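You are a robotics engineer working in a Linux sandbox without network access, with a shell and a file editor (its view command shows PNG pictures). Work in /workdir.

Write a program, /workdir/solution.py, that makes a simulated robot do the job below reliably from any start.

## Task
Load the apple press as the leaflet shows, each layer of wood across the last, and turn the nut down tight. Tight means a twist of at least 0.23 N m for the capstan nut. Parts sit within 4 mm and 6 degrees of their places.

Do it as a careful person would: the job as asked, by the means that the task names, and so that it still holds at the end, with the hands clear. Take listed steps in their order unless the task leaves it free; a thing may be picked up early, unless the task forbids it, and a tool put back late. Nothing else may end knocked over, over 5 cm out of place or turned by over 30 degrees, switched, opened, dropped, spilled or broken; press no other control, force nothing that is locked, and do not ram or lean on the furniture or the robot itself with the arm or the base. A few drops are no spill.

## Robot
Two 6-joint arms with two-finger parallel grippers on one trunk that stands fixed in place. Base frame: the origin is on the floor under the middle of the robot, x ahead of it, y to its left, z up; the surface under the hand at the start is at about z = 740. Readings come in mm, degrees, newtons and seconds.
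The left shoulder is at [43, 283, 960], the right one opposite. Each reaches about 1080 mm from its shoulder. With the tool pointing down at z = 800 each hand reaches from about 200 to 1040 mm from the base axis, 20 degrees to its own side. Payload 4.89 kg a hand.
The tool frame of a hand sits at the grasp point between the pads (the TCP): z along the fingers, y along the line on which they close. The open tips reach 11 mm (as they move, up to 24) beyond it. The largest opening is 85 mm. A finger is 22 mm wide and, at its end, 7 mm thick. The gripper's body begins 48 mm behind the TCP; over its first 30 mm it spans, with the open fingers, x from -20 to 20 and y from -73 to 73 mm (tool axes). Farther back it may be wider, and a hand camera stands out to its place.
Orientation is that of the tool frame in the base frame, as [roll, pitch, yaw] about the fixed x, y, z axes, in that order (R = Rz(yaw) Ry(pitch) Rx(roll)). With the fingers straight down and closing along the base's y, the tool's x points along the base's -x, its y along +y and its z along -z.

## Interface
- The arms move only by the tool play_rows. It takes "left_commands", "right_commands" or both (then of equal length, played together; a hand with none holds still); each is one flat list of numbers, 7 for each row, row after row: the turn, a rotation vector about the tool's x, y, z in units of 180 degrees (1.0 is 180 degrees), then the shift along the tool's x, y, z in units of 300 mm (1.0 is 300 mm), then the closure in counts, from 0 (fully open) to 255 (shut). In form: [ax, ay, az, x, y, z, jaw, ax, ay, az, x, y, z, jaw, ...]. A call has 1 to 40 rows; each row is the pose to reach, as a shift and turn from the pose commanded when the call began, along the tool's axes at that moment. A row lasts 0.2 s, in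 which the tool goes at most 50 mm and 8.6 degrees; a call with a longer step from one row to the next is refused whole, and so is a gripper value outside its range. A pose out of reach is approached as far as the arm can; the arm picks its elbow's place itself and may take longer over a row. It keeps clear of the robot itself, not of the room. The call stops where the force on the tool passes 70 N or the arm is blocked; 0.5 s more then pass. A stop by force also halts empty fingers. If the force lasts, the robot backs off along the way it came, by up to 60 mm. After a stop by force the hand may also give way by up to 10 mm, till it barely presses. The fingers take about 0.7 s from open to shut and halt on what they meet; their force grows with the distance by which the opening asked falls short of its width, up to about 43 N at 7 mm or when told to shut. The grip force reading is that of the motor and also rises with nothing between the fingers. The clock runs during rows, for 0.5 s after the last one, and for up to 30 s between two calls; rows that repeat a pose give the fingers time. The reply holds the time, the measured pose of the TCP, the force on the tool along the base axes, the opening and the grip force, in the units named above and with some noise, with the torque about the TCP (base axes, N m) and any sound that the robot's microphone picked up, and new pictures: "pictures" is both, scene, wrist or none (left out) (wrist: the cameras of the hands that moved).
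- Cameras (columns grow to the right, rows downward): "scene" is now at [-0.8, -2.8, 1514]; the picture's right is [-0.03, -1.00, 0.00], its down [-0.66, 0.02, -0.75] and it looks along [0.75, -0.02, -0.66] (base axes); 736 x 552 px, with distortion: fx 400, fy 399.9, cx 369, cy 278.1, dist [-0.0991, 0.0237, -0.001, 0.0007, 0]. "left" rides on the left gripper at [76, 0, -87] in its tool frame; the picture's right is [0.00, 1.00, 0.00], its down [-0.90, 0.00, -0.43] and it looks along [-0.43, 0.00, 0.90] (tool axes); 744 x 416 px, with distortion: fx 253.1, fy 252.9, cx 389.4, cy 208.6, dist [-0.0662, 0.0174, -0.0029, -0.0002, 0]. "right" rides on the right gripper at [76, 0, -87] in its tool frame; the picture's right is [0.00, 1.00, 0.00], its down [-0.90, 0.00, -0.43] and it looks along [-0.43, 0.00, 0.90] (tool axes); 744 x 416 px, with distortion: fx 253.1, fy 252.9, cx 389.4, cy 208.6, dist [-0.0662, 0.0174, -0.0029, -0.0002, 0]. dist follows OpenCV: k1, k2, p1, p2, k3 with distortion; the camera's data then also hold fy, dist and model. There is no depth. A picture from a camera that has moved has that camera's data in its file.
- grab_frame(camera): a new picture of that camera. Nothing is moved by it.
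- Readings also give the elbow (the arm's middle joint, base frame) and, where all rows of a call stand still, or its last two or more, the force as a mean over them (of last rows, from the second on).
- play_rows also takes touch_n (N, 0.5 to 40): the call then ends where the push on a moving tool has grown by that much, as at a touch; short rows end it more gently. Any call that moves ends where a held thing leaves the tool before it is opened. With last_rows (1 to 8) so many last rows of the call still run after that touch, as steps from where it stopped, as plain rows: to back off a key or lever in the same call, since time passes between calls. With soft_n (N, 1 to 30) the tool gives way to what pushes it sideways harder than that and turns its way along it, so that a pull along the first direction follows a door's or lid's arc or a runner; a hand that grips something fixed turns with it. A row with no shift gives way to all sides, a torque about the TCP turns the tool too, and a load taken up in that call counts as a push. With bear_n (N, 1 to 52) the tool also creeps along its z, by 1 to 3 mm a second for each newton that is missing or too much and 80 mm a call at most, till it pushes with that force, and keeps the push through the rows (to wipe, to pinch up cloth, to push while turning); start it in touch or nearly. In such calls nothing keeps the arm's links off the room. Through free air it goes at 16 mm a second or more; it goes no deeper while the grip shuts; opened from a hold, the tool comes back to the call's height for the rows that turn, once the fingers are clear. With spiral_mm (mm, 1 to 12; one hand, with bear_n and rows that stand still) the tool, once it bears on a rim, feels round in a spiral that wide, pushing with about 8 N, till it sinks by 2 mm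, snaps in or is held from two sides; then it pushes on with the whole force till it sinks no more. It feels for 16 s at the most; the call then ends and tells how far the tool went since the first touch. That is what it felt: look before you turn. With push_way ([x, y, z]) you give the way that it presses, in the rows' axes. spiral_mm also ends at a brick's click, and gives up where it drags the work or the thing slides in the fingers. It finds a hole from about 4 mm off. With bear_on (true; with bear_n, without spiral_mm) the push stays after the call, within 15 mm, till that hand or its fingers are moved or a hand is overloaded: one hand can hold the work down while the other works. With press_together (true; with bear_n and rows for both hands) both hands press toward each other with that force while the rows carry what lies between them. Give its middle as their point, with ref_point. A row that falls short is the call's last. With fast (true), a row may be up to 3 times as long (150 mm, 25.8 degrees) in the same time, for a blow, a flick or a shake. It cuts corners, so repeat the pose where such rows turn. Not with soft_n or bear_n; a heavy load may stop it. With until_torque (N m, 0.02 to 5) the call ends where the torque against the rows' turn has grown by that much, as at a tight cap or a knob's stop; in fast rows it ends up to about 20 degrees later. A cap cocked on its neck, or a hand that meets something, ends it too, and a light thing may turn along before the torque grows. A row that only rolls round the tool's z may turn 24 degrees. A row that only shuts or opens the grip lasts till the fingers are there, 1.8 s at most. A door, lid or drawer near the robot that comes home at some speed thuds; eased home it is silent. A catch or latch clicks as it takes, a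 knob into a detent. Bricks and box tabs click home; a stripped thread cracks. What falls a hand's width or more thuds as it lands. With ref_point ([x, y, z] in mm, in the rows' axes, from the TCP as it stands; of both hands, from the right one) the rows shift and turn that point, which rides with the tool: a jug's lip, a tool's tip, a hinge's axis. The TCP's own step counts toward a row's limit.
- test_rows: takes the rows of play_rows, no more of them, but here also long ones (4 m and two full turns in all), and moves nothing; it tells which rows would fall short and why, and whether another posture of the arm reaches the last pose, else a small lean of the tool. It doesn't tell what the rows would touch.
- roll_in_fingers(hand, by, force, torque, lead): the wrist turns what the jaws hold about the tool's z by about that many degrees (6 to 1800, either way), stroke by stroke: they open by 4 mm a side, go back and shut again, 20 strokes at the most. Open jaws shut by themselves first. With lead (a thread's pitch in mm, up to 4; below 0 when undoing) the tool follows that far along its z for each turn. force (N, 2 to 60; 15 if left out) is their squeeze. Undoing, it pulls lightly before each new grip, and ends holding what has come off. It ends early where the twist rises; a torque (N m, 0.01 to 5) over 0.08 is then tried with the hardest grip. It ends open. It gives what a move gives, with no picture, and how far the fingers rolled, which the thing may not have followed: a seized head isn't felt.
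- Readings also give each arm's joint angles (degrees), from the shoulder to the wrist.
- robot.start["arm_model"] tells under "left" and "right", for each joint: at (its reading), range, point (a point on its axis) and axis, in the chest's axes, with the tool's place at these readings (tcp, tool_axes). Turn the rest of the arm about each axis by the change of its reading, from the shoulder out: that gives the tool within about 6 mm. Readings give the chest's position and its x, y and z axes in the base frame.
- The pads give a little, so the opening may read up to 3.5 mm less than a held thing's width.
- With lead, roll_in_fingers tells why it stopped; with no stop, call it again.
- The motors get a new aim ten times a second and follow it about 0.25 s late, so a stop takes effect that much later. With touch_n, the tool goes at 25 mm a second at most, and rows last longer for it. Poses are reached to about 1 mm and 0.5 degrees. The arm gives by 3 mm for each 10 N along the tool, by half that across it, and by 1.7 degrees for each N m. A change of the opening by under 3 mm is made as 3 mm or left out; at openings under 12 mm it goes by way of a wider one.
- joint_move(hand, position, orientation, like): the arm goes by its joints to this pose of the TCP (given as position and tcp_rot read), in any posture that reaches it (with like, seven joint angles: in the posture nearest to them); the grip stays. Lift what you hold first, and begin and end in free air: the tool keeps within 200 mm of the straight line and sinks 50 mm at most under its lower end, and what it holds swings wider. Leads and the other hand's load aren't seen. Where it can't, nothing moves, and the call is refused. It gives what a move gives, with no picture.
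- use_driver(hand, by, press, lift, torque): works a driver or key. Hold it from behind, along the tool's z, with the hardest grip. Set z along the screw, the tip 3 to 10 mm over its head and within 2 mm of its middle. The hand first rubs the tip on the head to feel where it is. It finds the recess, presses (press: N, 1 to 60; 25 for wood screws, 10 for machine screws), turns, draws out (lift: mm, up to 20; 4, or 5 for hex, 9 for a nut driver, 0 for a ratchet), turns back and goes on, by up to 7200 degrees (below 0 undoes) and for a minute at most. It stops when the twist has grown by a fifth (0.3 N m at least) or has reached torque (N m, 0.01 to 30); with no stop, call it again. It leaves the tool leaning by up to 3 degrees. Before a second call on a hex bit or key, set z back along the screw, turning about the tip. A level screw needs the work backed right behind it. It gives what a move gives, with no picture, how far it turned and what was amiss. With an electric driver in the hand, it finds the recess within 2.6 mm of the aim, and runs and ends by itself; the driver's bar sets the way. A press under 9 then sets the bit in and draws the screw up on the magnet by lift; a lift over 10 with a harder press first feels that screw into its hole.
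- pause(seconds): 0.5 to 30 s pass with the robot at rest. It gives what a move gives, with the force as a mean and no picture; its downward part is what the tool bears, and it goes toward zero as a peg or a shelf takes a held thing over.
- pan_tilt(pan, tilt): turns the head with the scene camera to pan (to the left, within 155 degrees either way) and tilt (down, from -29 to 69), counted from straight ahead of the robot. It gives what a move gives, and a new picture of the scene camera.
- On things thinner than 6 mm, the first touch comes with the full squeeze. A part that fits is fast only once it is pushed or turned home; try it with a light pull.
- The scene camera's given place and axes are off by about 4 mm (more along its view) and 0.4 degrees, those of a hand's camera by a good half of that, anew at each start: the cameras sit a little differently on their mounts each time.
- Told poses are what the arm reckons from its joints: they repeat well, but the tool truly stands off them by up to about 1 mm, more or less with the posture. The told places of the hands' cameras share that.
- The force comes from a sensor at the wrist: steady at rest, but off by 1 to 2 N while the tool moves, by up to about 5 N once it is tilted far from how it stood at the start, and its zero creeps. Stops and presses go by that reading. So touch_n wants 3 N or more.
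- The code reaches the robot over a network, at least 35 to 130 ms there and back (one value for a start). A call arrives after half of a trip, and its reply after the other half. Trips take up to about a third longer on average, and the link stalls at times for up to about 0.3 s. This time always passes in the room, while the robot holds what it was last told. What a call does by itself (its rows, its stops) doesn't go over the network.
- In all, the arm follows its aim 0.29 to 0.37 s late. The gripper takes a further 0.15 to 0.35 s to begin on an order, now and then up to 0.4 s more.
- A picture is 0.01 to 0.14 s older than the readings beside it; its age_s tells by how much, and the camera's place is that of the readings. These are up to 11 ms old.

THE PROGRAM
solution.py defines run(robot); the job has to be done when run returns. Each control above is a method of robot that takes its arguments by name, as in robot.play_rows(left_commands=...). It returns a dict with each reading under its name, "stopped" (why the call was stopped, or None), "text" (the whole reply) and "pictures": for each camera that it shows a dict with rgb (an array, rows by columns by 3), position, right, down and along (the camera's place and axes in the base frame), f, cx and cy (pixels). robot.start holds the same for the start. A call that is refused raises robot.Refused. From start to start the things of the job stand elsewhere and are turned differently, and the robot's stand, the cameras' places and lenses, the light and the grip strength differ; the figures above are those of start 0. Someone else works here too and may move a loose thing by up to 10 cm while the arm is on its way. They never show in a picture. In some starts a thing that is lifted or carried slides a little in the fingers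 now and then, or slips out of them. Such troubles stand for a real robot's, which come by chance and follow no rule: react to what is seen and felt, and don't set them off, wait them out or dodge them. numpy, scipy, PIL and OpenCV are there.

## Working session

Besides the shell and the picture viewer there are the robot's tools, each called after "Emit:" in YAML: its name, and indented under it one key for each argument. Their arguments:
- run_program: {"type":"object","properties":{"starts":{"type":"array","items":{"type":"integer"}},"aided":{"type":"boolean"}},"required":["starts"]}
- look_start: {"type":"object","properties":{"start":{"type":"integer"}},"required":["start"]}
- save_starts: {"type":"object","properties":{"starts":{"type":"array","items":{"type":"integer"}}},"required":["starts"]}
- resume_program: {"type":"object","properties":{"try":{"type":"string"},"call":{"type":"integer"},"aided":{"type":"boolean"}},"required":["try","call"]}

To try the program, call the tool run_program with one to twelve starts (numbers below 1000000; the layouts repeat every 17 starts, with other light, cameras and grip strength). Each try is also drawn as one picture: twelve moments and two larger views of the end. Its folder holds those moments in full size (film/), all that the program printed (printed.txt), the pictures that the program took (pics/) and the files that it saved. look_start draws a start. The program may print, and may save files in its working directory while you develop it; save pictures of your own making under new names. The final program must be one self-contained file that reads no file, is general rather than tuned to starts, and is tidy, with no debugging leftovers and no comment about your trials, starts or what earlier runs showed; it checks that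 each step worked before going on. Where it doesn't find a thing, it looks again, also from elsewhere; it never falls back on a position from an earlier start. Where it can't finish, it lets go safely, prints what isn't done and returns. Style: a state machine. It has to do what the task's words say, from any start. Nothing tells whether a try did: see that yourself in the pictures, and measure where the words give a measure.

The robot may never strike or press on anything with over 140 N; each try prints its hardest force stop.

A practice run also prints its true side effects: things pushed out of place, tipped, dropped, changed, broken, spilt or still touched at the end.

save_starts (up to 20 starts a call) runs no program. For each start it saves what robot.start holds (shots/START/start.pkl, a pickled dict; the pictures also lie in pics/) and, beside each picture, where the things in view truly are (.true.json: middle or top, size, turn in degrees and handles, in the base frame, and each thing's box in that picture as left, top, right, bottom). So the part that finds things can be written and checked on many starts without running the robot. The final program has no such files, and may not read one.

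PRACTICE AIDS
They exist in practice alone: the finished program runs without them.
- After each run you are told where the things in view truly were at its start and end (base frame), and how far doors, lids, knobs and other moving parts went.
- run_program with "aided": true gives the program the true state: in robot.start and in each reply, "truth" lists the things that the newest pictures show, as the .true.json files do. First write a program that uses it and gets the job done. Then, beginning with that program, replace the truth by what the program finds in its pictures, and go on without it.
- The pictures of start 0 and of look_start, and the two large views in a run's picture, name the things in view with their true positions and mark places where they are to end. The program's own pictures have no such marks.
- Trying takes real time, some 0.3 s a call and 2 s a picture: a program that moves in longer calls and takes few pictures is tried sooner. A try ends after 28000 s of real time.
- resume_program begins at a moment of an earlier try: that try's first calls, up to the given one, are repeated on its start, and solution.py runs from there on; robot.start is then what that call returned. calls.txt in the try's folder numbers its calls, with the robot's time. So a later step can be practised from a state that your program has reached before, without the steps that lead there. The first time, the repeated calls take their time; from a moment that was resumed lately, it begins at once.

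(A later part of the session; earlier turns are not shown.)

```bash
cd /workdir && wc -l src/*.py && cat src/70_job.py
```

```text
   95 src/10_head.py
  256 src/20_shapes.py
  226 src/30_vision.py
  188 src/40_search.py
  152 src/50_arm.py
  318 src/60_plan.py
  761 src/70_job.py
 1996 total
# ---------------------------------------------------------------------------------------------
# The job
# ---------------------------------------------------------------------------------------------

SEARCH_ORDER = (CAGE, BAG, NUT, BOARD, BEAM, BLOCK, WASHER)
SWEEP = ((520, 430, 0), (520, 150, 0), (680, 150, 0), (740, 80, -150), (800, 150, 0), (800, 430, 0),
         (680, 430, 0))
BEAM_FROM_SPOUT = 135.0
NUT_SEAT, NUT_ON_TIP, THREAD_PITCH = 181.0, 193.0, 2.0
SEATED, TIGHT = 0.13, 0.32
MOST_ATTEMPTS, MOST_STROKES = 20, 60
AWKWARD = 35.0
OVERTURNED = {NUT: NUT.rests[2], BOARD: shift(z=10) @ turn(Y, 180)}  # poses that look much alike

# Misfits: across, in height, in turn and in tilt.
WELL_PLACED, PASSABLY_PLACED = np.array([(2, 4, 3, 4), (3.5, 5, 5, 6)])
ARRIVED = {BAG: (4, 8, 1, 14), WASHER: (3, 14, 1, 15)}


@dataclass(eq=False)
class Place:
    """Where a part belongs: about the spindle, with x along the beam and z from the table."""
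    layer: int
    shape: Shape
    pose: np.ndarray


PLACES = [
    Place(1, BAG, shift(z=40)),
    Place(2, BAG, shift(z=73)),
    Place(3, CAGE, shift(z=40)),
    Place(4, BOARD, shift(0, 0.5, 106)),
    Place(4, BOARD, shift(0, -0.5, 106) @ turn(Z, 180)),
    Place(5, BLOCK, shift(30, 0, 132) @ turn(Z, 90)),
    Place(5, BLOCK, shift(-30, 0, 132) @ turn(Z, 90)),
    Place(6, BEAM, shift(z=154)),
    Place(7, WASHER, shift(z=174)),
    Place(8, NUT, shift(z=NUT_ON_TIP))]


class State(Enum):
    SURVEY = auto()
    CHOOSE = auto()
    APPROACH = auto()
    GRASP = auto()
    CARRY = auto()
    LOWER = auto()
    RELEASE = auto()
    CHECK = auto()
    CENTRE = auto()
    FREE = auto()
    SET_ASIDE = auto()
    SCREW = auto()
    TIGHTEN = auto()
    INSPECT = auto()
    RECOVER = auto()
    SEARCH = auto()
    FINISH = auto()
    DONE = auto()


def misfit(thing, pose):
    """How far a thing is from a pose: across, in height, in turn and in tilt."""
    local = inverse(pose) @ thing.pose
    offset = carry(local, thing.shape.middle[None])[0] - thing.shape.middle
    twist = wrapped(yaw_of(local), thing.shape.period) if thing.shape in (BOARD, BLOCK, BEAM) else 0
    return np.array([math.hypot(*offset[:2]), abs(offset[2]), abs(twist), tilt_of(local)])


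class Scene:
    """What is known of the table: the press, the parts in their places, loose parts, the rest."""

    def __init__(self):
        self.pan = self.spout = None
        self.stack, self.loose, self.fixtures = {}, [], []

    @property
    def things(self):
        press = [self.pan, self.spout] if self.pan else []
        return [*press, *self.stack.values(), *self.loose, *self.fixtures]

    @property
    def frame(self):
        """The frame of PLACES."""
        return shift(*self.pan.pose[:3, 3]) @ turn(Z, yaw_of(self.spout.pose) + BEAM_FROM_SPOUT)

    @property
    def open_places(self):
        """The empty places of the lowest layer that has any."""
        empty = [place for place in PLACES if place not in self.stack]
        return [place for place in empty if place.layer == empty[0].layer]

    @property
    def strays(self):
        """The loose parts on the press, the uppermost first."""
        return sorted((thing for thing in self.loose if self.in_press(thing.middle)),
                      key=lambda thing: -thing.middle[2])

    def missing(self, shape):
        return (sum(place.shape is shape and place not in self.stack for place in PLACES)
                - sum(thing.shape is shape for thing in self.loose))

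    def in_press(self, point):
        return self.pan is not None and math.dist(point[:2], self.pan.middle[:2]) < 110

    def lies_at(self, thing, place, slack):
        """Whether the thing is at the place; slack runs from 0, for well, to 1, for passably."""
        off = misfit(thing, self.frame @ place.pose)
        if place.shape is NUT:
            off[1] = span(thing.pose[2, 3] - self.pan.pose[2, 3], NUT_SEAT, NUT_ON_TIP)
        slack = np.clip(slack, {BEAM: 0.5, WASHER: 1, NUT: 1}.get(place.shape, 0), 1)
        return all(off < (1 - slack) * WELL_PLACED + slack * PASSABLY_PLACED)

    def admit(self, slack):
        """Count a loose part that lies at an open place as stacked. True if there was one."""
        for place, thing in itertools.product(self.open_places, self.loose):
            if thing.shape is place.shape and self.lies_at(thing, place, slack):
                self.loose.remove(thing)
                self.stack[place] = thing
                print(f'The {thing.shape.name} is in its place.')
                return True
        return False

    def in_sight(self, thing, views):
        """Whether a view from near by shows enough of the thing's outline to judge it by."""
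        near = [view for view in views if apart(view.pose, thing.pose) < 500]
        return any(len(trace.points) > 0.6 * len(outline(thing, trace.view.pose[:3, 3])[0])
                   for trace in traces_of(thing, best_views(thing, near, 3), self.things, 1))

    def refit(self, thing, views, spread):
        return fit(thing, best_views(thing, views, 3), self.things, spread)

    def has_gone(self, thing, views):
        return self.in_sight(thing, views) and self.refit(thing, views, CLOSE).match < ABSENT

    def review_stack(self, views):
        """Count a part that has left its place, and all over it, as loose. True if none has."""
        for place, thing in self.stack.items():
            if self.in_sight(thing, views):
                seen = self.refit(thing, views, CLOSE)
                unmoved = all(misfit(seen, thing.pose) < (1.5, 3, 2, 3))
                if seen.match < ABSENT or not (unmoved or self.lies_at(seen, place, slack=1)):
                    self.loose += [self.stack.pop(other) for other in list(self.stack)
                                   if other is place or other.layer > place.layer]
                    return False
        return True

    def follow_press(self, views, hidden_by=()):
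        """Measure the pan again, and make the views agree on it. False if it is not there."""
        fits = {view: fit(self.pan, [view], [*self.things, *hidden_by], SLIDING)
                for view in best_views(self.pan, views, 3)}
        moves = {view: (pan.middle - self.pan.middle) * (1, 1, 0)
                 for view, pan in fits.items() if pan.match > 0.42}
        if 2 * len(moves) < max(len(fits), 1):
            return False
        mean = sum(moves.values()) / len(moves)
        self.move_press(shift(*mean))
        for view, move in moves.items():
            view.drift += mean - move
        return True

    def move_press(self, motion):
        for thing in [self.pan, self.spout, *self.stack.values(), *self.strays]:
            thing.pose = motion @ thing.pose

    def find_press(self, views):
        pan = find_pan(views)
        spout = find_spout(pan, views)
        if self.pan is None:
            self.pan, self.spout = pan, spout
        elif abs(yaw_of(spout.pose @ inverse(self.spout.pose))) > 3:
            self.move_press(spout.pose @ inverse(self.spout.pose))
        else:
            self.move_press(shift(*(spout.pose - self.spout.pose)[:2, 3]))

    def find_parts(self, views, spot=None):
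        """Measure the loose parts that the views show, and search for those that are missing.

        If the views are of one spot, a part elsewhere is given up only when it has plainly gone.
        """
        covered = self.strays[1:]
        for thing in list(self.loose):
            near = spot is None or math.dist(thing.middle[:2], spot[:2]) < 60
            due = near and thing not in covered
            if due or self.in_sight(thing, views):
                self.loose.remove(thing)
                seen = judged(self.refit(thing, views, LYING), self.things)
                if is_real(seen):
                    self.loose.append(seen)
                elif not due and seen.match >= ABSENT:
                    self.loose.append(thing)
        plan = Plan(views, *(AREA if spot is None else (spot[:2] - 220, spot[:2] + 220)))
        tops = sorted(thing.points[:, 2].max() for thing in self.stack.values())[-1:]
        for shape in SEARCH_ORDER:
            rests = [(shift(z=TABLE + 5), LYING)]
            rests += [(raised(rest, TABLE + 5), TUMBLED) for rest in shape.rests[1:]]
            rests += [(shift(z=z), TUMBLED) for z in (TABLE + 18, TABLE + 42, *tops)]
            if self.missing(shape) > 0:
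                self.loose += plan.find(shape, self.missing(shape), self.things, rests)

    def measure(self, thing, views, spread):
        """The thing as the views show it; level on the table or a slate if that fits as well."""
        others = [other for other in self.things if other is not thing]
        seen = fit(thing, views, others, spread)
        if thing.shape in OVERTURNED:
            overturned = Thing(thing.shape, thing.pose @ OVERTURNED[thing.shape])
            overturned = fit(overturned, views, others, (3, 3, 3, 4, 4, 6))
            depth = max(TABLE - overturned.points[:, 2].min(),
                        -clearance(overturned.points, others, 0).min())
            seen = overturned if overturned.merit > seen.merit + 0.03 and depth < 4 else seen
        base = min((TABLE, TABLE + SLATE.height), key=lambda z: abs(z - seen.pose[2, 3]))
        if tilt_of(seen.pose) > 3.5 or abs(base - seen.pose[2, 3]) > 2.5:
            return seen
        level = Thing(thing.shape, shift(*seen.pose[:2, 3], base) @ turn(Z, yaw_of(seen.pose)))
        level = fit(level, views, others, LEVEL)
        return level if level.match > seen.match - 0.04 else seen

    def find_fixtures(self, overview, views):
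        self.fixtures = []
        self.fixtures += Plan(views, *AREA).find(SLATE, 2, self.things)
        self.fixtures += find_rails(self.fixtures, views, self.things)
        self.fixtures += find_leaflet(overview, views, self.things)
        self.fixtures += find_cloth([overview, *views], self.things)


class Job:
    """Each state is the method of its name, which returns the next state."""

    def __init__(self, robot):
        self.robot, self.scene = robot, Scene()
        self.arms = [Arm(robot, 'left'), Arm(robot, 'right')]
        self.transfer = self.push = self.place = self.load = self.suspect = None
        self.state, self.shunned = State.SURVEY, []
        self.attempts = self.retries = self.sweeps = self.strokes = self.most_stacked = 0
        self.tight = False

    def run(self):
        while self.state is not State.DONE:
            try:
                self.state = getattr(self, self.state.name.lower())()
            except Setback as setback:
                print(f'{self.state.name.lower()}: {setback}')
                self.attempts += 1
                self.state = State.RECOVER if self.attempts < MOST_ATTEMPTS + 4 else State.FINISH

    # Moving and looking

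    def travel(self, arm, goal, opening=OPEN):
        """Take an arm to the goal through free air, with the other arm out of the way."""
        if arm is not self.arm:
            self.travel(self.arm, self.arm.home)
            self.arm = arm
        things, opening = self.scene.things, 0 if self.load else opening
        cramped = opening > arm.opening and gaps_along(
            arm, [arm.pose], hand_points(round(opening)), things).min() < 8
        if not cramped:
            arm.opening = opening
        route = plan_route(arm, goal, things, self.load)
        if not route and not self.load:
            arm.play(plan_route(arm, arm.home, things) or [])
            route = plan_route(arm, goal, things)
        if not route:
            raise Setback(f'no free way for the {arm.side} arm')
        arm.play(route)
        if cramped:
            arm.grip(opening)

    def look_at(self, point, distance, count=1, arms=None, earlier=()):
        views = []
        for _ in range(count):
            arm, pose = plan_lookout(arms or self.arms, point, distance, self.scene.things,
                                     [*earlier, *views])
            self.travel(arm, pose)
            views.append(arm.look())
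        return views

    def sweep(self):
        """Views of the whole table from both hands; each sweep looks from other places."""
        back, inward, yaw = 70 * (self.sweeps % 3), 60 * (self.sweeps % 2), 40 * (self.sweeps % 3)
        self.sweeps += 1
        views = []
        for arm in self.arms:
            for x, y, spin in SWEEP:
                lean = turn(Y, -14 if x > 750 else 0) @ turn(Z, arm.sign * (yaw + spin))
                pose = shift(x - back, arm.sign * (y - inward), TABLE + 315) @ lean @ DOWN
                if np.isfinite(arm.strain(pose)):
                    self.travel(arm, pose)
                    views.append(arm.look())
        return views

    def lift(self, height):
        if height > 1 and self.arm.feel(raised(self.arm.pose, height), touch=15):
            raise Setback(f'the {self.load.shape.name} is caught')

    def lift_clear(self):
        """Lift the held part off the table, or off the spindle."""
        level = OVER_SPINDLE + 8 if self.scene.in_press(self.held.middle) else TABLE + 45
        self.lift(level - self.held.points[:, 2].min())

    def let_go(self):
        self.load = None
        self.arm.grip(self.arm.width + 5)
        self.arm.move(backed(self.arm.pose, WITHDRAW), step=6)
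        self.rise()

    def rise(self):
        """Lift the empty hand, as far as it reaches, until its fingers are over the parts."""
        arm = self.arm
        level = OVER_SPINDLE + 8 if self.scene.in_press(arm.pose[:3, 3]) else OVER_PARTS
        height = level - carry(arm.pose, hand_points(round(arm.width)))[:, 2].min()
        way = glide(arm.pose, raised(arm.pose, height), 15) if height > 1 else []
        way = list(itertools.takewhile(lambda pose: arm.posture(pose)[0] < FULL_STRETCH, way))
        arm.play(way + way[-1:])

    # The held part

    @property
    def held(self):
        return Thing(self.load.shape, self.arm.pose @ self.load.pose)

    def measure_load(self, view):
        """See where the held part sits: as it was, slid down between the pads, shifted or swung."""
        tool, askew, best = self.arm.pose, self.transfer.grip.askew, None
        pads, level = shift(*tool[:3, 3] + 12 * tool[:3, 2]), unit(np.cross(tool[:3, 1], Z))
        pads[:3, :3] = np.c_[level, tool[:3, 1], np.cross(level, tool[:3, 1])]
        for spread, gain in (((0.7, 0.7, 0.7, 1.5 + askew, 3, 2), 0),
                             ((0.5, 0.7, 6, 2 + askew, 10, 2), 0.04),
                             ((8, 2, 8, 4 + askew, 12, 5), 0.1)):
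            seen = fit(self.held, [view], self.scene.things, spread, pads, tries=3000)
            best = seen if best is None or seen.match > max(best.match, 4 * gain) + gain else best
        far_off = [(0, swing) for swing in (-8, 8, -16, 16, -24, 24, -32, 32)]
< truncated lines 342-464 >
        return self.push is not None

    def plan_aside(self, part):
        things = self.scene.things
        spots = resting_places(part.shape, [thing for thing in things if thing is not part])
        return plan_transfer(self.arms, part, spots, TABLE + 60, things, self.shunned)

    def plan_placing(self, parts, places):
        """Plan a transfer into the press or, if none is good, to a spot that is handier."""
        scene = self.scene
        targets = [lookalikes(place.shape, scene.frame @ place.pose) for place in places]
        plans = {(i, j): plan_transfer(self.arms, part, targets[j], OVER_SPINDLE + 10,
                                       scene.things, self.shunned)
                 for i, part in enumerate(parts) for j in range(len(places))}
        costs = {pair: min(plan.cost, AWKWARD) if plan else AWKWARD for pair, plan in plans.items()}
        with_twin = {(i, j): 1.01 * costs[i, j] + costs.get((1 - i, 1 - j), 0) for i, j in costs}
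        i, j = min(with_twin, key=with_twin.get)
        self.transfer, self.place = plans[i, j], places[j]
        detour = costs[i, j] >= AWKWARD and self.plan_aside(parts[i])
        if detour and (not self.transfer or detour.cost + 10 < self.transfer.cost):
            self.transfer, self.place = detour, None
        elif self.transfer:
            self.transfer.target = shift(*-scene.pan.pose[:3, 3]) @ self.transfer.target

    # States: moving a part

    def approach(self):
        """Come to the part and see that it and its neighbours still lie as they did."""
        arm, thing, grip = self.transfer.arm, self.transfer.thing, self.transfer.grip
        scene, self.suspect = self.scene, thing.middle
        self.shunned.append(grip)
        hover = backed(thing.pose @ grip.pose, STANDOFF)
        if np.isfinite(arm.strain(hover)) and crowding(arm, [hover], OPEN, scene.things) < 1:
            self.travel(arm, hover)
            views = [arm.look()]
        else:
            views = self.look_at(thing.middle, 220, arms=[arm])
        seen = scene.measure(thing, views, (2.5, 2.5, 1.5, 2, 2, 3))
        others = [other for other in scene.things if other is not thing]
        drift = math.dist(seen.middle, thing.middle)
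        if judged(seen, others).match < thing.shape.least - 0.06 or drift > 4:
            raise Setback(f'the {thing.shape.name} is not where it was')
        for other in scene.loose if self.attempts < 3 else ():
            if apart(other.pose, thing.pose) < 260 and scene.has_gone(other, views):
                self.suspect = other.middle
                raise Setback(f'a {other.shape.name} is not where it was')
        if drift < 1.5:
            seen = scene.measure(thing, thing.views + views, (2, 2, 2, 3, 3, 2))
        overturned = tilt_of(inverse(thing.pose) @ seen.pose) > 90
        thing.pose, thing.views = seen.pose, seen.views
        if overturned or not np.isfinite(picking_cost(arm, thing, grip, scene.things)):
            return State.CHOOSE
        return State.GRASP

    def grasp(self):
        arm, thing, grip = self.transfer.arm, self.transfer.thing, self.transfer.grip
        tool = thing.pose @ grip.pose
        self.travel(arm, backed(tool, 45), grip.opening)
        arm.grip(grip.opening)
        if arm.feel(tool) and apart(arm.pose, tool) > 2.5:
            raise Setback(f'the fingers met something on the way to the {thing.shape.name}')
        if thing.shape is WASHER:
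            self.feel_for_ground(tool, grip)
        arm.grip(0)
        if abs(arm.width - grip.width) > 3.5 + grip.askew / 4:
            raise Setback(f'the {thing.shape.name} is not between the fingers')
        self.scene.loose.remove(thing)
        self.load, self.retries = Thing(thing.shape, inverse(arm.pose) @ thing.pose), 0
        self.lift_clear()
        return State.CARRY if self.place else State.SET_ASIDE

    def feel_for_ground(self, tool, grip):
        """Bring the fingers to where, once shut, they just clear what a thin part lies on."""
        growth = fingertip(grip.width) - fingertip(grip.opening)
        self.arm.feel(backed(tool, -growth - 3.5), step=1, touch=4)
        self.arm.move(backed(self.arm.pose, growth + 1))

    def carry(self):
        """Bring the part over the spindle, and see it and the pan in one picture."""
        arm, hover = self.arm, self.hover()
        if math.dist(arm.pose[:2, 3], hover[:2, 3]) > 40:
            self.travel(arm, shift(*(self.load.shape.radius + 30) * arm.homeward(hover)) @ hover)
            self.measure_load(arm.look())
        hover = self.hover()
        arm.move(raised(arm.pose, max(hover[2, 3] - arm.pose[2, 3], 0)))
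        if arm.feel(hover):
            raise Setback(f'the {self.load.shape.name} met something over the press')
        view = arm.look()
        if not self.scene.follow_press([view], [self.measure_load(view)]):
            raise Setback('the pan is not where it was')
        return State.LOWER

    def lower(self):
        """Let the part down by touch. If it does not arrive, set it right and give way to it."""
        arm, shape = self.arm, self.load.shape
        idle_force, give = arm.force, np.zeros(3)
        for _ in range(4):
            tool = shift(*give) @ self.aim()
            part = tool @ self.load.pose
            outside = shift(*1.5 * (shape is BOARD) * part[:3, 1]) @ tool
            height, tip = arm.pose[2, 3] - tool[2, 3], OVER_SPINDLE - part[2, 3]
            arm.move(raised(outside, height), step=5)
            stages = [(outside, tip + 2, 5), (outside, tip - 8, 2), (outside, 6, 5), (tool, -3, 2)]
            for way, level, step in stages:
                if -4 < level < height - 1 and arm.feel(raised(way, level), step):
                    break
            limits = ARRIVED.get(shape, (1.6, 3, 2.5, 5))
            if (all(misfit(self.held, part) < np.minimum(limits, (4, 1.5, 3, 15)))
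                    or all(misfit(self.measure_load(arm.look()), part) < limits)):
                return State.RELEASE
            push = (arm.force - idle_force) * (1, 1, 0)
            give += 0.8 * unit(push) * (np.linalg.norm(push) > 2.5)
            self.lift(5)
        raise Setback(f'the {shape.name} does not go down')

    def release(self):
        self.scene.loose.append(self.held)
        self.suspect = self.held.middle
        self.let_go()
        return State.CHECK

    def check(self):
        """See where the part came to lie, and that those under it have stayed in their places."""
        scene, thing, views = self.scene, self.scene.strays[0], []
        thing.pose = shift(*thing.pose[:2, 3], (scene.frame @ self.place.pose)[2, 3]) \
            @ turn(Z, yaw_of(thing.pose))
        for spread in ((3, 3, 0.5, 1, 1, 3), (5, 5, 3, 4, 4, 6)):
            views += self.look_at(scene.pan.middle + 60 * Z, 230, arms=[self.arm], earlier=views)
            if not scene.follow_press(views):
                raise Setback('the pan is not where it was')
            seen = scene.measure(thing, views, spread)
            plain = thing.shape is BAG or scene.lies_at(seen, self.place, slack=0)
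            if plain and seen.match > 0.45:
                break
        thing.pose, thing.views = seen.pose, views
        if seen.match < 0.4:
            raise Setback(f'the {thing.shape.name} is not seen at its place')
        if not scene.review_stack(views):
            raise Setback('a part has left its place')
        return State.CHOOSE

    def push_part(self):
        """Carry out the planned push, unless the fingers do not get down behind the part."""
        arm, part, start, end = self.push.arm, self.push.thing, self.push.start, self.push.end
        way, self.suspect = unit((end - start)[:3, 3]), part.middle
        self.travel(arm, raised(start, PUSH_HOVER), 0)
        arm.grip(0)
        if not arm.feel(start) or apart(arm.pose, start) < 2.5:
            arm.feel(end, step=2, touch=12)
            part.pose = shift(*max(apart(arm.pose, start) - PUSH_RUN_UP, 0) * way) @ part.pose
            arm.move(shift(*-6 * way) @ arm.pose, step=5)
        self.rise()

    def centre(self):
        """Push a bag to the middle of the press."""
        self.push_part()
        return State.CHECK

    def free(self):
        """Push a hemmed-in part out into the open, and look for it afresh."""
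        part = self.push.thing
        self.suspect = part.middle
        if self.scene.has_gone(part, self.look_at(part.middle, 220, arms=[self.push.arm])):
            raise Setback(f'the {part.shape.name} is not where it was')
        self.push_part()
        self.suspect = part.middle
        return State.SEARCH

    def set_aside(self):
        """Put the held part down on a free patch, by touch, and look for it afresh."""
        arm, load, things = self.arm, self.load, self.scene.things
        spots, height = resting_places(load.shape, things), max(load.shape.radius, 50)
        tools = [spot @ self.transfer.grip.release @ inverse(load.pose) for spot in spots]
        spots.append(self.transfer.thing.pose)
        tools.append(spots[-1] @ inverse(load.pose))
        costs = [arm.strain(tool) + arm.strain(raised(tool, height)) + AWKWARD * (tool is tools[-1])
                 + placing_cost(arm, raised(tool, 3), arm.width, things) for tool in tools]
        best = next((k for k in np.argsort(costs)[:6] if np.isfinite(costs[k])
                     and plan_route(arm, raised(tools[k], height), things, load)), -1)
        self.travel(arm, raised(tools[best], height))
        self.put_down()
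        self.scene.loose.append(Thing(load.shape, spots[best]))
        self.suspect = spots[best][:3, 3]
        return State.SEARCH

    def put_down(self):
        """Lower the held part straight down until it meets something, and let it go."""
        self.arm.feel(raised(self.arm.pose, TABLE + 20 - self.arm.pose[2, 3]), step=2.5)
        self.let_go()

    # States: the nut

    @property
    def nut(self):
        return self.scene.stack[PLACES[-1]]

    def measure_nut(self, views):
        """See how high the nut stands and where its arms point."""
        scene, nut = self.scene, self.nut
        scene.follow_press(views)
        others = [thing for thing in scene.things if thing is not nut]
        seen = max((fit(Thing(NUT, nut.pose @ turn(Z, yaw)), views, others, (0.5, 0.5, 2, 1, 1, 5))
                    for yaw in range(0, 180, 12)), key=lambda seen: seen.match)
        if seen.match < NUT.least:
            raise Setback('the nut is not seen on the spindle')
        nut.pose = shift(*scene.pan.pose[:2, 3], seen.pose[2, 3]) @ turn(Z, yaw_of(seen.pose))

    def reach_nut(self, seated):
        """Put the open fingers round the nut for a stroke. Gives the angle that is free."""
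        scene, nut, self.suspect = self.scene, self.nut, self.nut.middle
        arm, grip, _ = plan_stroke(self.arms, nut, scene.things, seated)
        self.travel(arm, backed(nut.pose @ grip.pose, WITHDRAW + 4), grip.opening)
        self.measure_nut([arm.look()])
        _, grip, angle = plan_stroke([arm], nut, scene.things, seated)
        tool = nut.pose @ grip.pose
        self.travel(arm, backed(tool, WITHDRAW), grip.opening)
        if arm.feel(tool) and apart(arm.pose, tool) > 2.5:
            raise Setback('the fingers met something on the way to the nut')
        return angle

    def grip_nut(self):
        self.arm.grip(0)
        if abs(self.arm.width - grips_for(NUT)[0].width) > 3.5:
            raise Setback('the nut is not between the fingers')

    def turn_nut(self, angle, press=0.0, **options):
        """Turn the gripped nut clockwise about the spindle, following the thread down."""
        arm, start = self.arm, self.arm.pose
        steps = np.linspace(0, angle, math.ceil(angle / 7.5) + 1)[1:]
        helix = [np.r_[0, 0, -press - THREAD_PITCH * step / 360, 0, 0, -step] for step in steps]
        poses = [nudged(start, step, self.scene.pan.middle) for step in helix]
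        stopped = arm.play(poses, **options)
        sunk = THREAD_PITCH * angle / 360 * (not stopped)
        self.nut.pose = raised(self.nut.pose, -sunk) @ turn(Z, yaw_of(arm.pose @ inverse(start)))
        return stopped

    def screw(self):
        """One stroke of the nut on its way down."""
        self.strokes += 1
        if self.strokes > MOST_STROKES:
            return State.FINISH
        angle = self.reach_nut(seated=False)
        self.grip_nut()
        height = self.nut.pose[2, 3] - self.scene.pan.pose[2, 3]
        stopped = self.turn_nut(angle, press=1.2 * (height > NUT_ON_TIP - 3), until_torque=SEATED)
        self.let_go()
        return State.TIGHTEN if stopped and height < NUT_SEAT + 5 else State.SCREW

    def tighten(self):
        """Turn on in small steps until the twist that remains at rest is high enough."""
        free_angle = self.reach_nut(seated=True)
        idle_torque = self.arm.torque_about(self.scene.pan.middle)
        self.grip_nut()
        for _ in range(int(free_angle / 2.5)):
            self.turn_nut(2.5)
            twist = self.arm.torque_about(self.scene.pan.middle) - idle_torque
            if twist >= TIGHT:
                self.tight = True
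                print(f'The nut is tight, at {twist:.2f} N m.')
                break
        self.let_go()
        return State.INSPECT if self.tight else State.SCREW

    def inspect(self):
        """See that the parts have stayed in their places under the nut."""
        views = self.look_at(self.scene.pan.middle + 60 * Z, 230, arms=[self.arm])
        self.measure_nut(views)
        self.scene.review_stack(views)
        return State.FINISH

    # States: setbacks and the end

    def recover(self):
        """Come clear after a setback: try again with what is still held, or look what happened."""
        arm = self.arm
        if self.load:
            arm.grip(0)
        if self.load and arm.width > 4:
            self.lift_clear()
            self.retries += 1
            again = self.place and self.retries < 2 and self.attempts < MOST_ATTEMPTS
            return State.CARRY if again else State.SET_ASIDE
        if self.load:
            self.suspect, self.load = self.held.middle, None
        if arm.width < OPEN - 5:
            self.let_go()
        if self.tight or self.attempts > MOST_ATTEMPTS:
            return State.FINISH
        return State.SURVEY if self.suspect is None else State.SEARCH

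    def finish(self):
        with suppress(Setback):
            if self.load:
                self.put_down()
        for arm in (self.arm, *self.arms):
            with suppress(Setback):
                self.travel(arm, arm.home)
        undone = [f'placing a {place.shape.name}' for place in PLACES
                  if place not in self.scene.stack]
        undone += [] if self.tight else ['tightening the nut']
        print(f'Not done: {", ".join(undone)}.' if undone else 'The press is loaded and tight.')
        return State.DONE


def run(robot):
    Job(robot).run()
```

```bash
cd /workdir && sed -n 338,468p src/70_job.py
```

```text
            best = seen if seen.match > max(best.match + 0.05, 0.5) else best
        if best.match < 0.42:
            raise Setback(f'the {best.shape.name} is not seen in the fingers')
        self.load = Thing(best.shape, inverse(tool) @ best.pose)
        return best

    def aim(self):
        """The tool pose that puts the held part on its target, as level as there is room for."""
        load, grip = self.load, self.transfer.grip
        target = shift(*self.scene.pan.pose[:3, 3]) @ self.transfer.target
        planned = target @ grip.pose @ load.pose
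        if load.shape is BAG:
            wanted, coming = (Thing(BAG, pose).points[:, 2].min() for pose in (target, planned))
            return raised(target @ grip.pose, max(wanted - coming, 0))
        if load.shape is WASHER:
            target = target @ turn(Z, yaw_of(inverse(target) @ planned))
        slant = turn_vector(inverse(target) @ planned) * (1, 1, 0)
        firm = load.shape is not CAGE or np.linalg.norm(slant) < 7 + grip.askew
        for share in (0, 0.5):
            tool = target @ turn(slant, share) @ inverse(load.pose)
            cost = placing_cost(self.arm, raised(tool, 3), grip.width, self.scene.things)
            if firm and np.isfinite(cost):
                return tool
        raise Setback(f'the {load.shape.name} has slid too far in the fingers')

    def hover(self):
        """The pose over the spindle from which the held part is let down."""
        tool = self.aim()
        lowest = carry(tool, self.load.points)[:, 2].min()
        poses = [raised(tool, OVER_SPINDLE + gap - lowest) for gap in (28, 20, 14, 9, 5)]
        return next((pose for pose in poses if self.arm.strain(pose) < 5), poses[-1])

    # States: finding the parts

    def survey(self):
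        """Look over the whole table, and correct the hand cameras by the pan."""
        for arm in self.arms[::-1]:
            self.travel(arm, arm.home)
        overview = View(self.robot.pan_tilt(pan=0, tilt=42)['pictures']['scene'], np.zeros(9))
        views = self.sweep()
        if not self.scene.pan:
            pan = find_pan(views)
            for arm, spread in zip(self.arms, (STANDING, FIXED)):
                own = [view for view in views if view.error is arm.error]
                calibrate(arm.error, own, pan, spread)
        self.scene.find_press(views)
        self.scene.review_stack(views)
        self.scene.find_parts(views)
        self.scene.find_fixtures(overview, views)
        return self.all_found()

    def search(self):
        """Look afresh at the press and round the spot where something was amiss."""
        scene, spot, self.suspect = self.scene, np.r_[self.suspect[:2], TABLE + 30], None
        views = self.look_at(spot, 340, count=3)
        if not scene.in_press(spot):
            views += self.look_at(scene.pan.middle, 260)
        if not scene.follow_press(views):
            scene.find_press(views)
        scene.find_parts(views, spot)
        if not scene.review_stack(views):
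            scene.find_parts(views, scene.pan.middle)
        return self.all_found()

    def all_found(self):
        for shape in SEARCH_ORDER:
            if self.scene.missing(shape) > 0:
                raise Setback(f'a {shape.name} is not found')
        return State.CHOOSE

    def choose(self):
        """Count what lies in its place, then decide what to move next."""
        scene = self.scene
        slack = 1 if len(scene.strays) > 1 else (self.attempts - 1) / 5
        while scene.admit(slack):
            if len(scene.stack) > self.most_stacked:
                self.most_stacked, self.attempts, self.shunned = len(scene.stack), 0, []
        places, self.attempts = scene.open_places, self.attempts + 1
        if not places:
            return State.SCREW
        if self.attempts > MOST_ATTEMPTS:
            return State.FINISH
        due = [part for part in scene.loose if part.shape is places[0].shape]
        parts = scene.strays or sorted(due, key=lambda part: -part.toppled)
        if len(scene.strays) > 1 or parts[0].shape is not places[0].shape or parts[0].toppled:
            self.transfer, self.place = self.plan_aside(parts[0]), None
        elif self.plan_centring(parts[0], places[0]):
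            return State.CENTRE
        else:
            self.plan_placing(parts, places)
        return self.make_room(self.transfer.thing if self.transfer else parts[0])

    def make_room(self, part):
        """Go on with the planned transfer, or first free the part or take a neighbour away."""
        scene = self.scene
        if not scene.strays and self.is_hemmed_in():
            self.push = plan_push(self.arms, freeing_pushes(part, scene.things), scene.things)
            if self.push:
                return State.FREE
        for other in scene.loose:
            if not self.transfer and other is not part and other.distance(part.points).min() < 25:
                self.transfer, self.place = self.plan_aside(other), None
        if not self.transfer:
            raise Setback(f'no way is found to take the {part.shape.name}')
        return State.APPROACH

    def is_hemmed_in(self):
        """Whether the planned grip is too tight a fit; each failed attempt lowers the bar."""
        plan = self.transfer
        return not plan or (picking_cost(plan.arm, plan.thing, plan.grip, self.scene.things)
                            > max(26 - 2 * self.attempts, 12))

    def plan_centring(self, part, place):
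        """Plan a push for a bag that lies off the middle of its place. True if there is one."""
        scene, self.push, self.place = self.scene, None, place
        near = all(misfit(part, scene.frame @ place.pose) < (18, 4, 1, 5))
        if part.shape is BAG and near and self.attempts % 7:
            self.push = plan_push(self.arms, centring_pushes(part, scene.pan.middle), scene.things)
        return self.push is not None

    def plan_aside(self, part):
        things = self.scene.things
        spots = resting_places(part.shape, [thing for thing in things if thing is not part])
        return plan_transfer(self.arms, part, spots, TABLE + 60, things, self.shunned)

    def plan_placing(self, parts, places):
        """Plan a transfer into the press or, if none is good, to a spot that is handier."""
        scene = self.scene
        targets = [lookalikes(place.shape, scene.frame @ place.pose) for place in places]
        plans = {(i, j): plan_transfer(self.arms, part, targets[j], OVER_SPINDLE + 10,
                                       scene.things, self.shunned)
```

```bash
cd /workdir && cat src/10_head.py src/50_arm.py
```

```text
"""Load the apple press as its leaflet shows and turn the capstan nut down tight.

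The parts are found by matching their outlines in the cameras' pictures, grasps are chosen with a
model of the arms and the table, and a state machine carries out and checks one step at a time.
Units are mm, degrees and newtons; poses are 4 x 4 matrices in the base frame.
"""
import itertools
import math
from contextlib import suppress
from dataclasses import dataclass, field
from enum import Enum, auto
from functools import lru_cache, reduce

import cv2
import numpy as np
from scipy import fft, ndimage
from scipy.spatial.transform import Rotation


class Setback(Exception):
    """A step did not work; the job recovers from it if it can."""


# ---------------------------------------------------------------------------------------------
# Poses
# ---------------------------------------------------------------------------------------------

X, Y, Z = np.eye(3)
TABLE = 740.0


def shift(x=0.0, y=0.0, z=0.0):
    pose = np.eye(4)
    pose[:3, 3] = x, y, z
    return pose


def turn(axis, degrees=1.0):
    pose = np.eye(4)
    pose[:3, :3] = cv2.Rodrigues(np.radians(degrees) * np.asarray(axis, float))[0]
    return pose


def inverse(pose):
    return np.linalg.inv(pose)


def carry(pose, points):
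    """The points of a frame, seen from outside; pose may be a stack of poses."""
    return points @ np.swapaxes(pose[..., :3, :3], -1, -2) + pose[..., None, :3, 3]


def unit(vectors):
    return vectors / np.maximum(np.linalg.norm(vectors, axis=-1, keepdims=True), 1e-9)


def nudged(pose, step, pivot):
    """The pose shifted by step[:3] and turned by step[3:] about the pivot."""
    return shift(*(pivot + step[:3])) @ turn(step[3:]) @ shift(*-pivot) @ pose


def tipped(angle, y, z=0.0):
    """Tipped about a line along x."""
    return shift(0, y, z) @ turn(X, angle) @ shift(0, -y, -z)


def raised(pose, height):
    return shift(z=height) @ pose


def backed(tool, distance):
    return tool @ shift(z=-distance)


def turn_vector(pose):
    return Rotation.from_matrix(pose[:3, :3]).as_rotvec(degrees=True)


def yaw_of(pose):
    return math.degrees(math.atan2(pose[1, 0], pose[0, 0]))


def tilt_of(pose):
    return math.degrees(math.acos(np.clip(pose[2, 2], -1, 1)))


def wrapped(degrees, period=360.0):
    return (degrees + period / 2) % period - period / 2


def apart(a, b):
    return float(np.linalg.norm(a[:3, 3] - b[:3, 3]))


DOWN = turn(Y, 180)
# ---------------------------------------------------------------------------------------------
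# The arms
# ---------------------------------------------------------------------------------------------

OPEN = 85.3
UPPER_ARM, FOREARM, WRIST_SIDE, WRIST_LINK, HAND_LENGTH = 425.0, 392.0, 134.1, 100.0, 242.0
LINK_RADIUS = 55.0
FULL_STRETCH = 811.0
FULL_ROLL = 170.0
TOUCH = 5.0


@lru_cache(None)
def hand_points(width):
    """Points all over the hand's surface, in the tool frame."""
    points = []
    for (left, right), corners in gripper_pieces(width):
        gap = 4 if max(z for _, z in corners) > 0 else 9
        for a, b in zip(corners, corners[1:] + corners[:1]):
            rim = np.linspace(a, b, math.ceil(math.dist(a, b) / gap), endpoint=False)
            for x in np.linspace(left, right, math.ceil((right - left) / gap) + 1):
                points.append(np.c_[np.full(len(rim), x), rim])
    return np.vstack(points)


def glide(start, goal, step, swing=8.0, axis=Z, long_way=False):
    """Poses along the straight line to the goal, turning about the axis as far as they can."""
    *vector, scalar = Rotation.from_matrix((goal @ inverse(start))[:3, :3]).as_quat()
    spin = wrapped(2 * math.degrees(math.atan2(axis @ vector, scalar)))
    rest = turn_vector(turn(axis, -spin) @ goal @ inverse(start))
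    if long_way:
        spin -= math.copysign(360, spin)
    count = math.ceil(max(apart(start, goal) / step, (abs(spin) + np.linalg.norm(rest)) / swing, 1))
    poses = []
    for share in np.arange(1, count + 1) / count:
        pose = turn(axis, share * spin) @ turn(rest, share) @ start
        pose[:3, 3] = start[:3, 3] + share * (goal[:3, 3] - start[:3, 3])
        poses.append(pose)
    return poses


class Arm:
    def __init__(self, robot, side):
        self.robot, self.side = robot, side
        self.sign = 1 if side == 'left' else -1
        shoulder = robot.start['arm_model'][side]['point'][0]
        self.base = np.add(robot.start['chest position'], shoulder)
        self.home = shift(400, self.sign * 560, TABLE + 410) @ DOWN
        self.error = np.zeros(9)
        self.read(robot.start)
        self.opening = self.width

    @property
    def pose(self):
        return shift(*self.error[6:]) @ self.told

    def read(self, reply):
        side = self.side
        self.told = shift(*reply[f'{side}_position'])
        self.told[:3, :3] = Rotation.from_euler('xyz', reply[f'{side}_tcp_rot'], True).as_matrix()
        self.width = reply[f'{side}_grip_width']
        self.force = np.array(reply.get(f'{side}_mean force', reply[f'{side}_wrist_force']))
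        self.torque = np.array(reply[f'{side}_torque'])

    def torque_about(self, point):
        """The mean torque on the resting tool about the upright axis through the point."""
        torques = []
        for _ in range(4):
            self.read(self.robot.pause(seconds=0.5))
            torques.append(self.torque + np.cross((self.pose[:3, 3] - point) / 1000, self.force))
        return np.mean(torques, axis=0)[2]

    def posture(self, poses):
        """For each tool pose: the arm's stretch, the wrist's roll, points along the links."""
        fingers = poses[..., :3, 2]
        wrist = poses[..., :3, 3] - HAND_LENGTH * fingers
        x, y, _ = np.moveaxis(wrist - self.base, -1, 0)
        aside = np.arcsin(np.minimum(WRIST_SIDE / np.hypot(x, y), 1))
        heading = np.arctan2(y, x) + self.sign * aside
        ahead = np.stack([np.cos(heading), np.sin(heading), 0 * heading], -1)
        sideways = np.cross(Z, ahead)
        link = unit(np.cross(fingers, sideways))
        inner = wrist - WRIST_LINK * link
        joint = inner + self.sign * WRIST_SIDE * sideways
        out, up = ((joint - self.base) * ahead).sum(-1), joint[..., 2] - self.base[2]
        stretch = np.hypot(out, up)
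        bend = (UPPER_ARM ** 2 + stretch ** 2 - FOREARM ** 2) / (2 * UPPER_ARM * stretch)
        rise = (np.arctan2(up, out) + np.arccos(np.clip(bend, -1, 1)))[..., None]
        elbow = self.base + UPPER_ARM * (np.cos(rise) * ahead + np.sin(rise) * Z)
        roll = np.degrees(np.arctan2((link * poses[..., :3, 1]).sum(-1),
                                     -(link * poses[..., :3, 0]).sum(-1)))
        chain = [elbow, joint, inner, wrist, wrist + 80 * fingers]
        links = [a + share * (b - a) for a, b in zip(chain, chain[1:]) for share in (0.4, 0.7, 1)]
        return stretch, roll, np.stack(links, -2)

    def strain(self, poses, leeway=0.0):
        """How awkward each pose is for the arm; infinite where it is out of reach."""
        stretch, roll, _ = self.posture(poses)
        across = -self.sign * poses[..., 1, 3]
        cost = (np.maximum(stretch - 740, 0) / 35) ** 2 + (np.maximum(abs(roll) - 120, 0) / 35) ** 2
        possible = np.maximum(span(stretch, 250, FULL_STRETCH), abs(roll) - FULL_ROLL) < leeway
        possible &= across < 330 + 10 * leeway
        return np.where(possible, cost + np.maximum(across, 0) / 100, np.inf)

    def homeward(self, pose):
        """The level direction from the pose to the shoulder."""
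        return unit((self.base - pose[:3, 3]) * (1, 1, 0))

    def can_follow(self, poses):
        poses = np.array(poses)
        unbroken = abs(np.diff(self.posture(poses)[1])).max(initial=0) < 90
        return unbroken and np.isfinite(self.strain(poses, leeway=4)).all()

    def play(self, poses, **options):
        """Play the poses as rows. True if a touch or a torque that was asked for ended them."""
        closure = 255 * (1 - min(self.opening, OPEN) / OPEN)
        poses = list(poses)
        while poses:
            origin, rows = inverse(self.pose), []
            while poses and len(rows) < 40:
                local = origin @ poses[0]
                if rows and np.linalg.norm(turn_vector(local)) > 160:
                    break
                rows.append([*turn_vector(local) / 180, *local[:3, 3] / 300, closure])
                goal = poses.pop(0)
            try:
                reply = self.robot.play_rows(**{f'{self.side}_commands': np.ravel(rows).tolist()},
                                             pictures='none', **options)
            except self.robot.Refused as refusal:
                raise Setback(f'the {self.side} arm refused a move: {refusal}') from refusal
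            self.read(reply)
            stopped = reply['stopped']
            if stopped and options and 'asked' in stopped:
                return True
            if stopped or apart(self.pose, goal) > 12:
                raise Setback(stopped or f'the {self.side} arm fell short')
        return False

    def move(self, goal, step=20.0):
        self.play(glide(self.pose, goal, step) + [goal])

    def feel(self, goal, step=5.0, touch=TOUCH):
        """Move slowly toward the goal. True if something was touched on the way."""
        return self.play(glide(self.pose, goal, step, swing=3), touch_n=touch)

    def grip(self, opening):
        self.opening = opening
        self.play([self.pose] * 3)

    def look(self):
        reply = self.robot.grab_frame(camera=self.side)
        return View(reply['pictures'][self.side], self.error, self.told, self.width)
```

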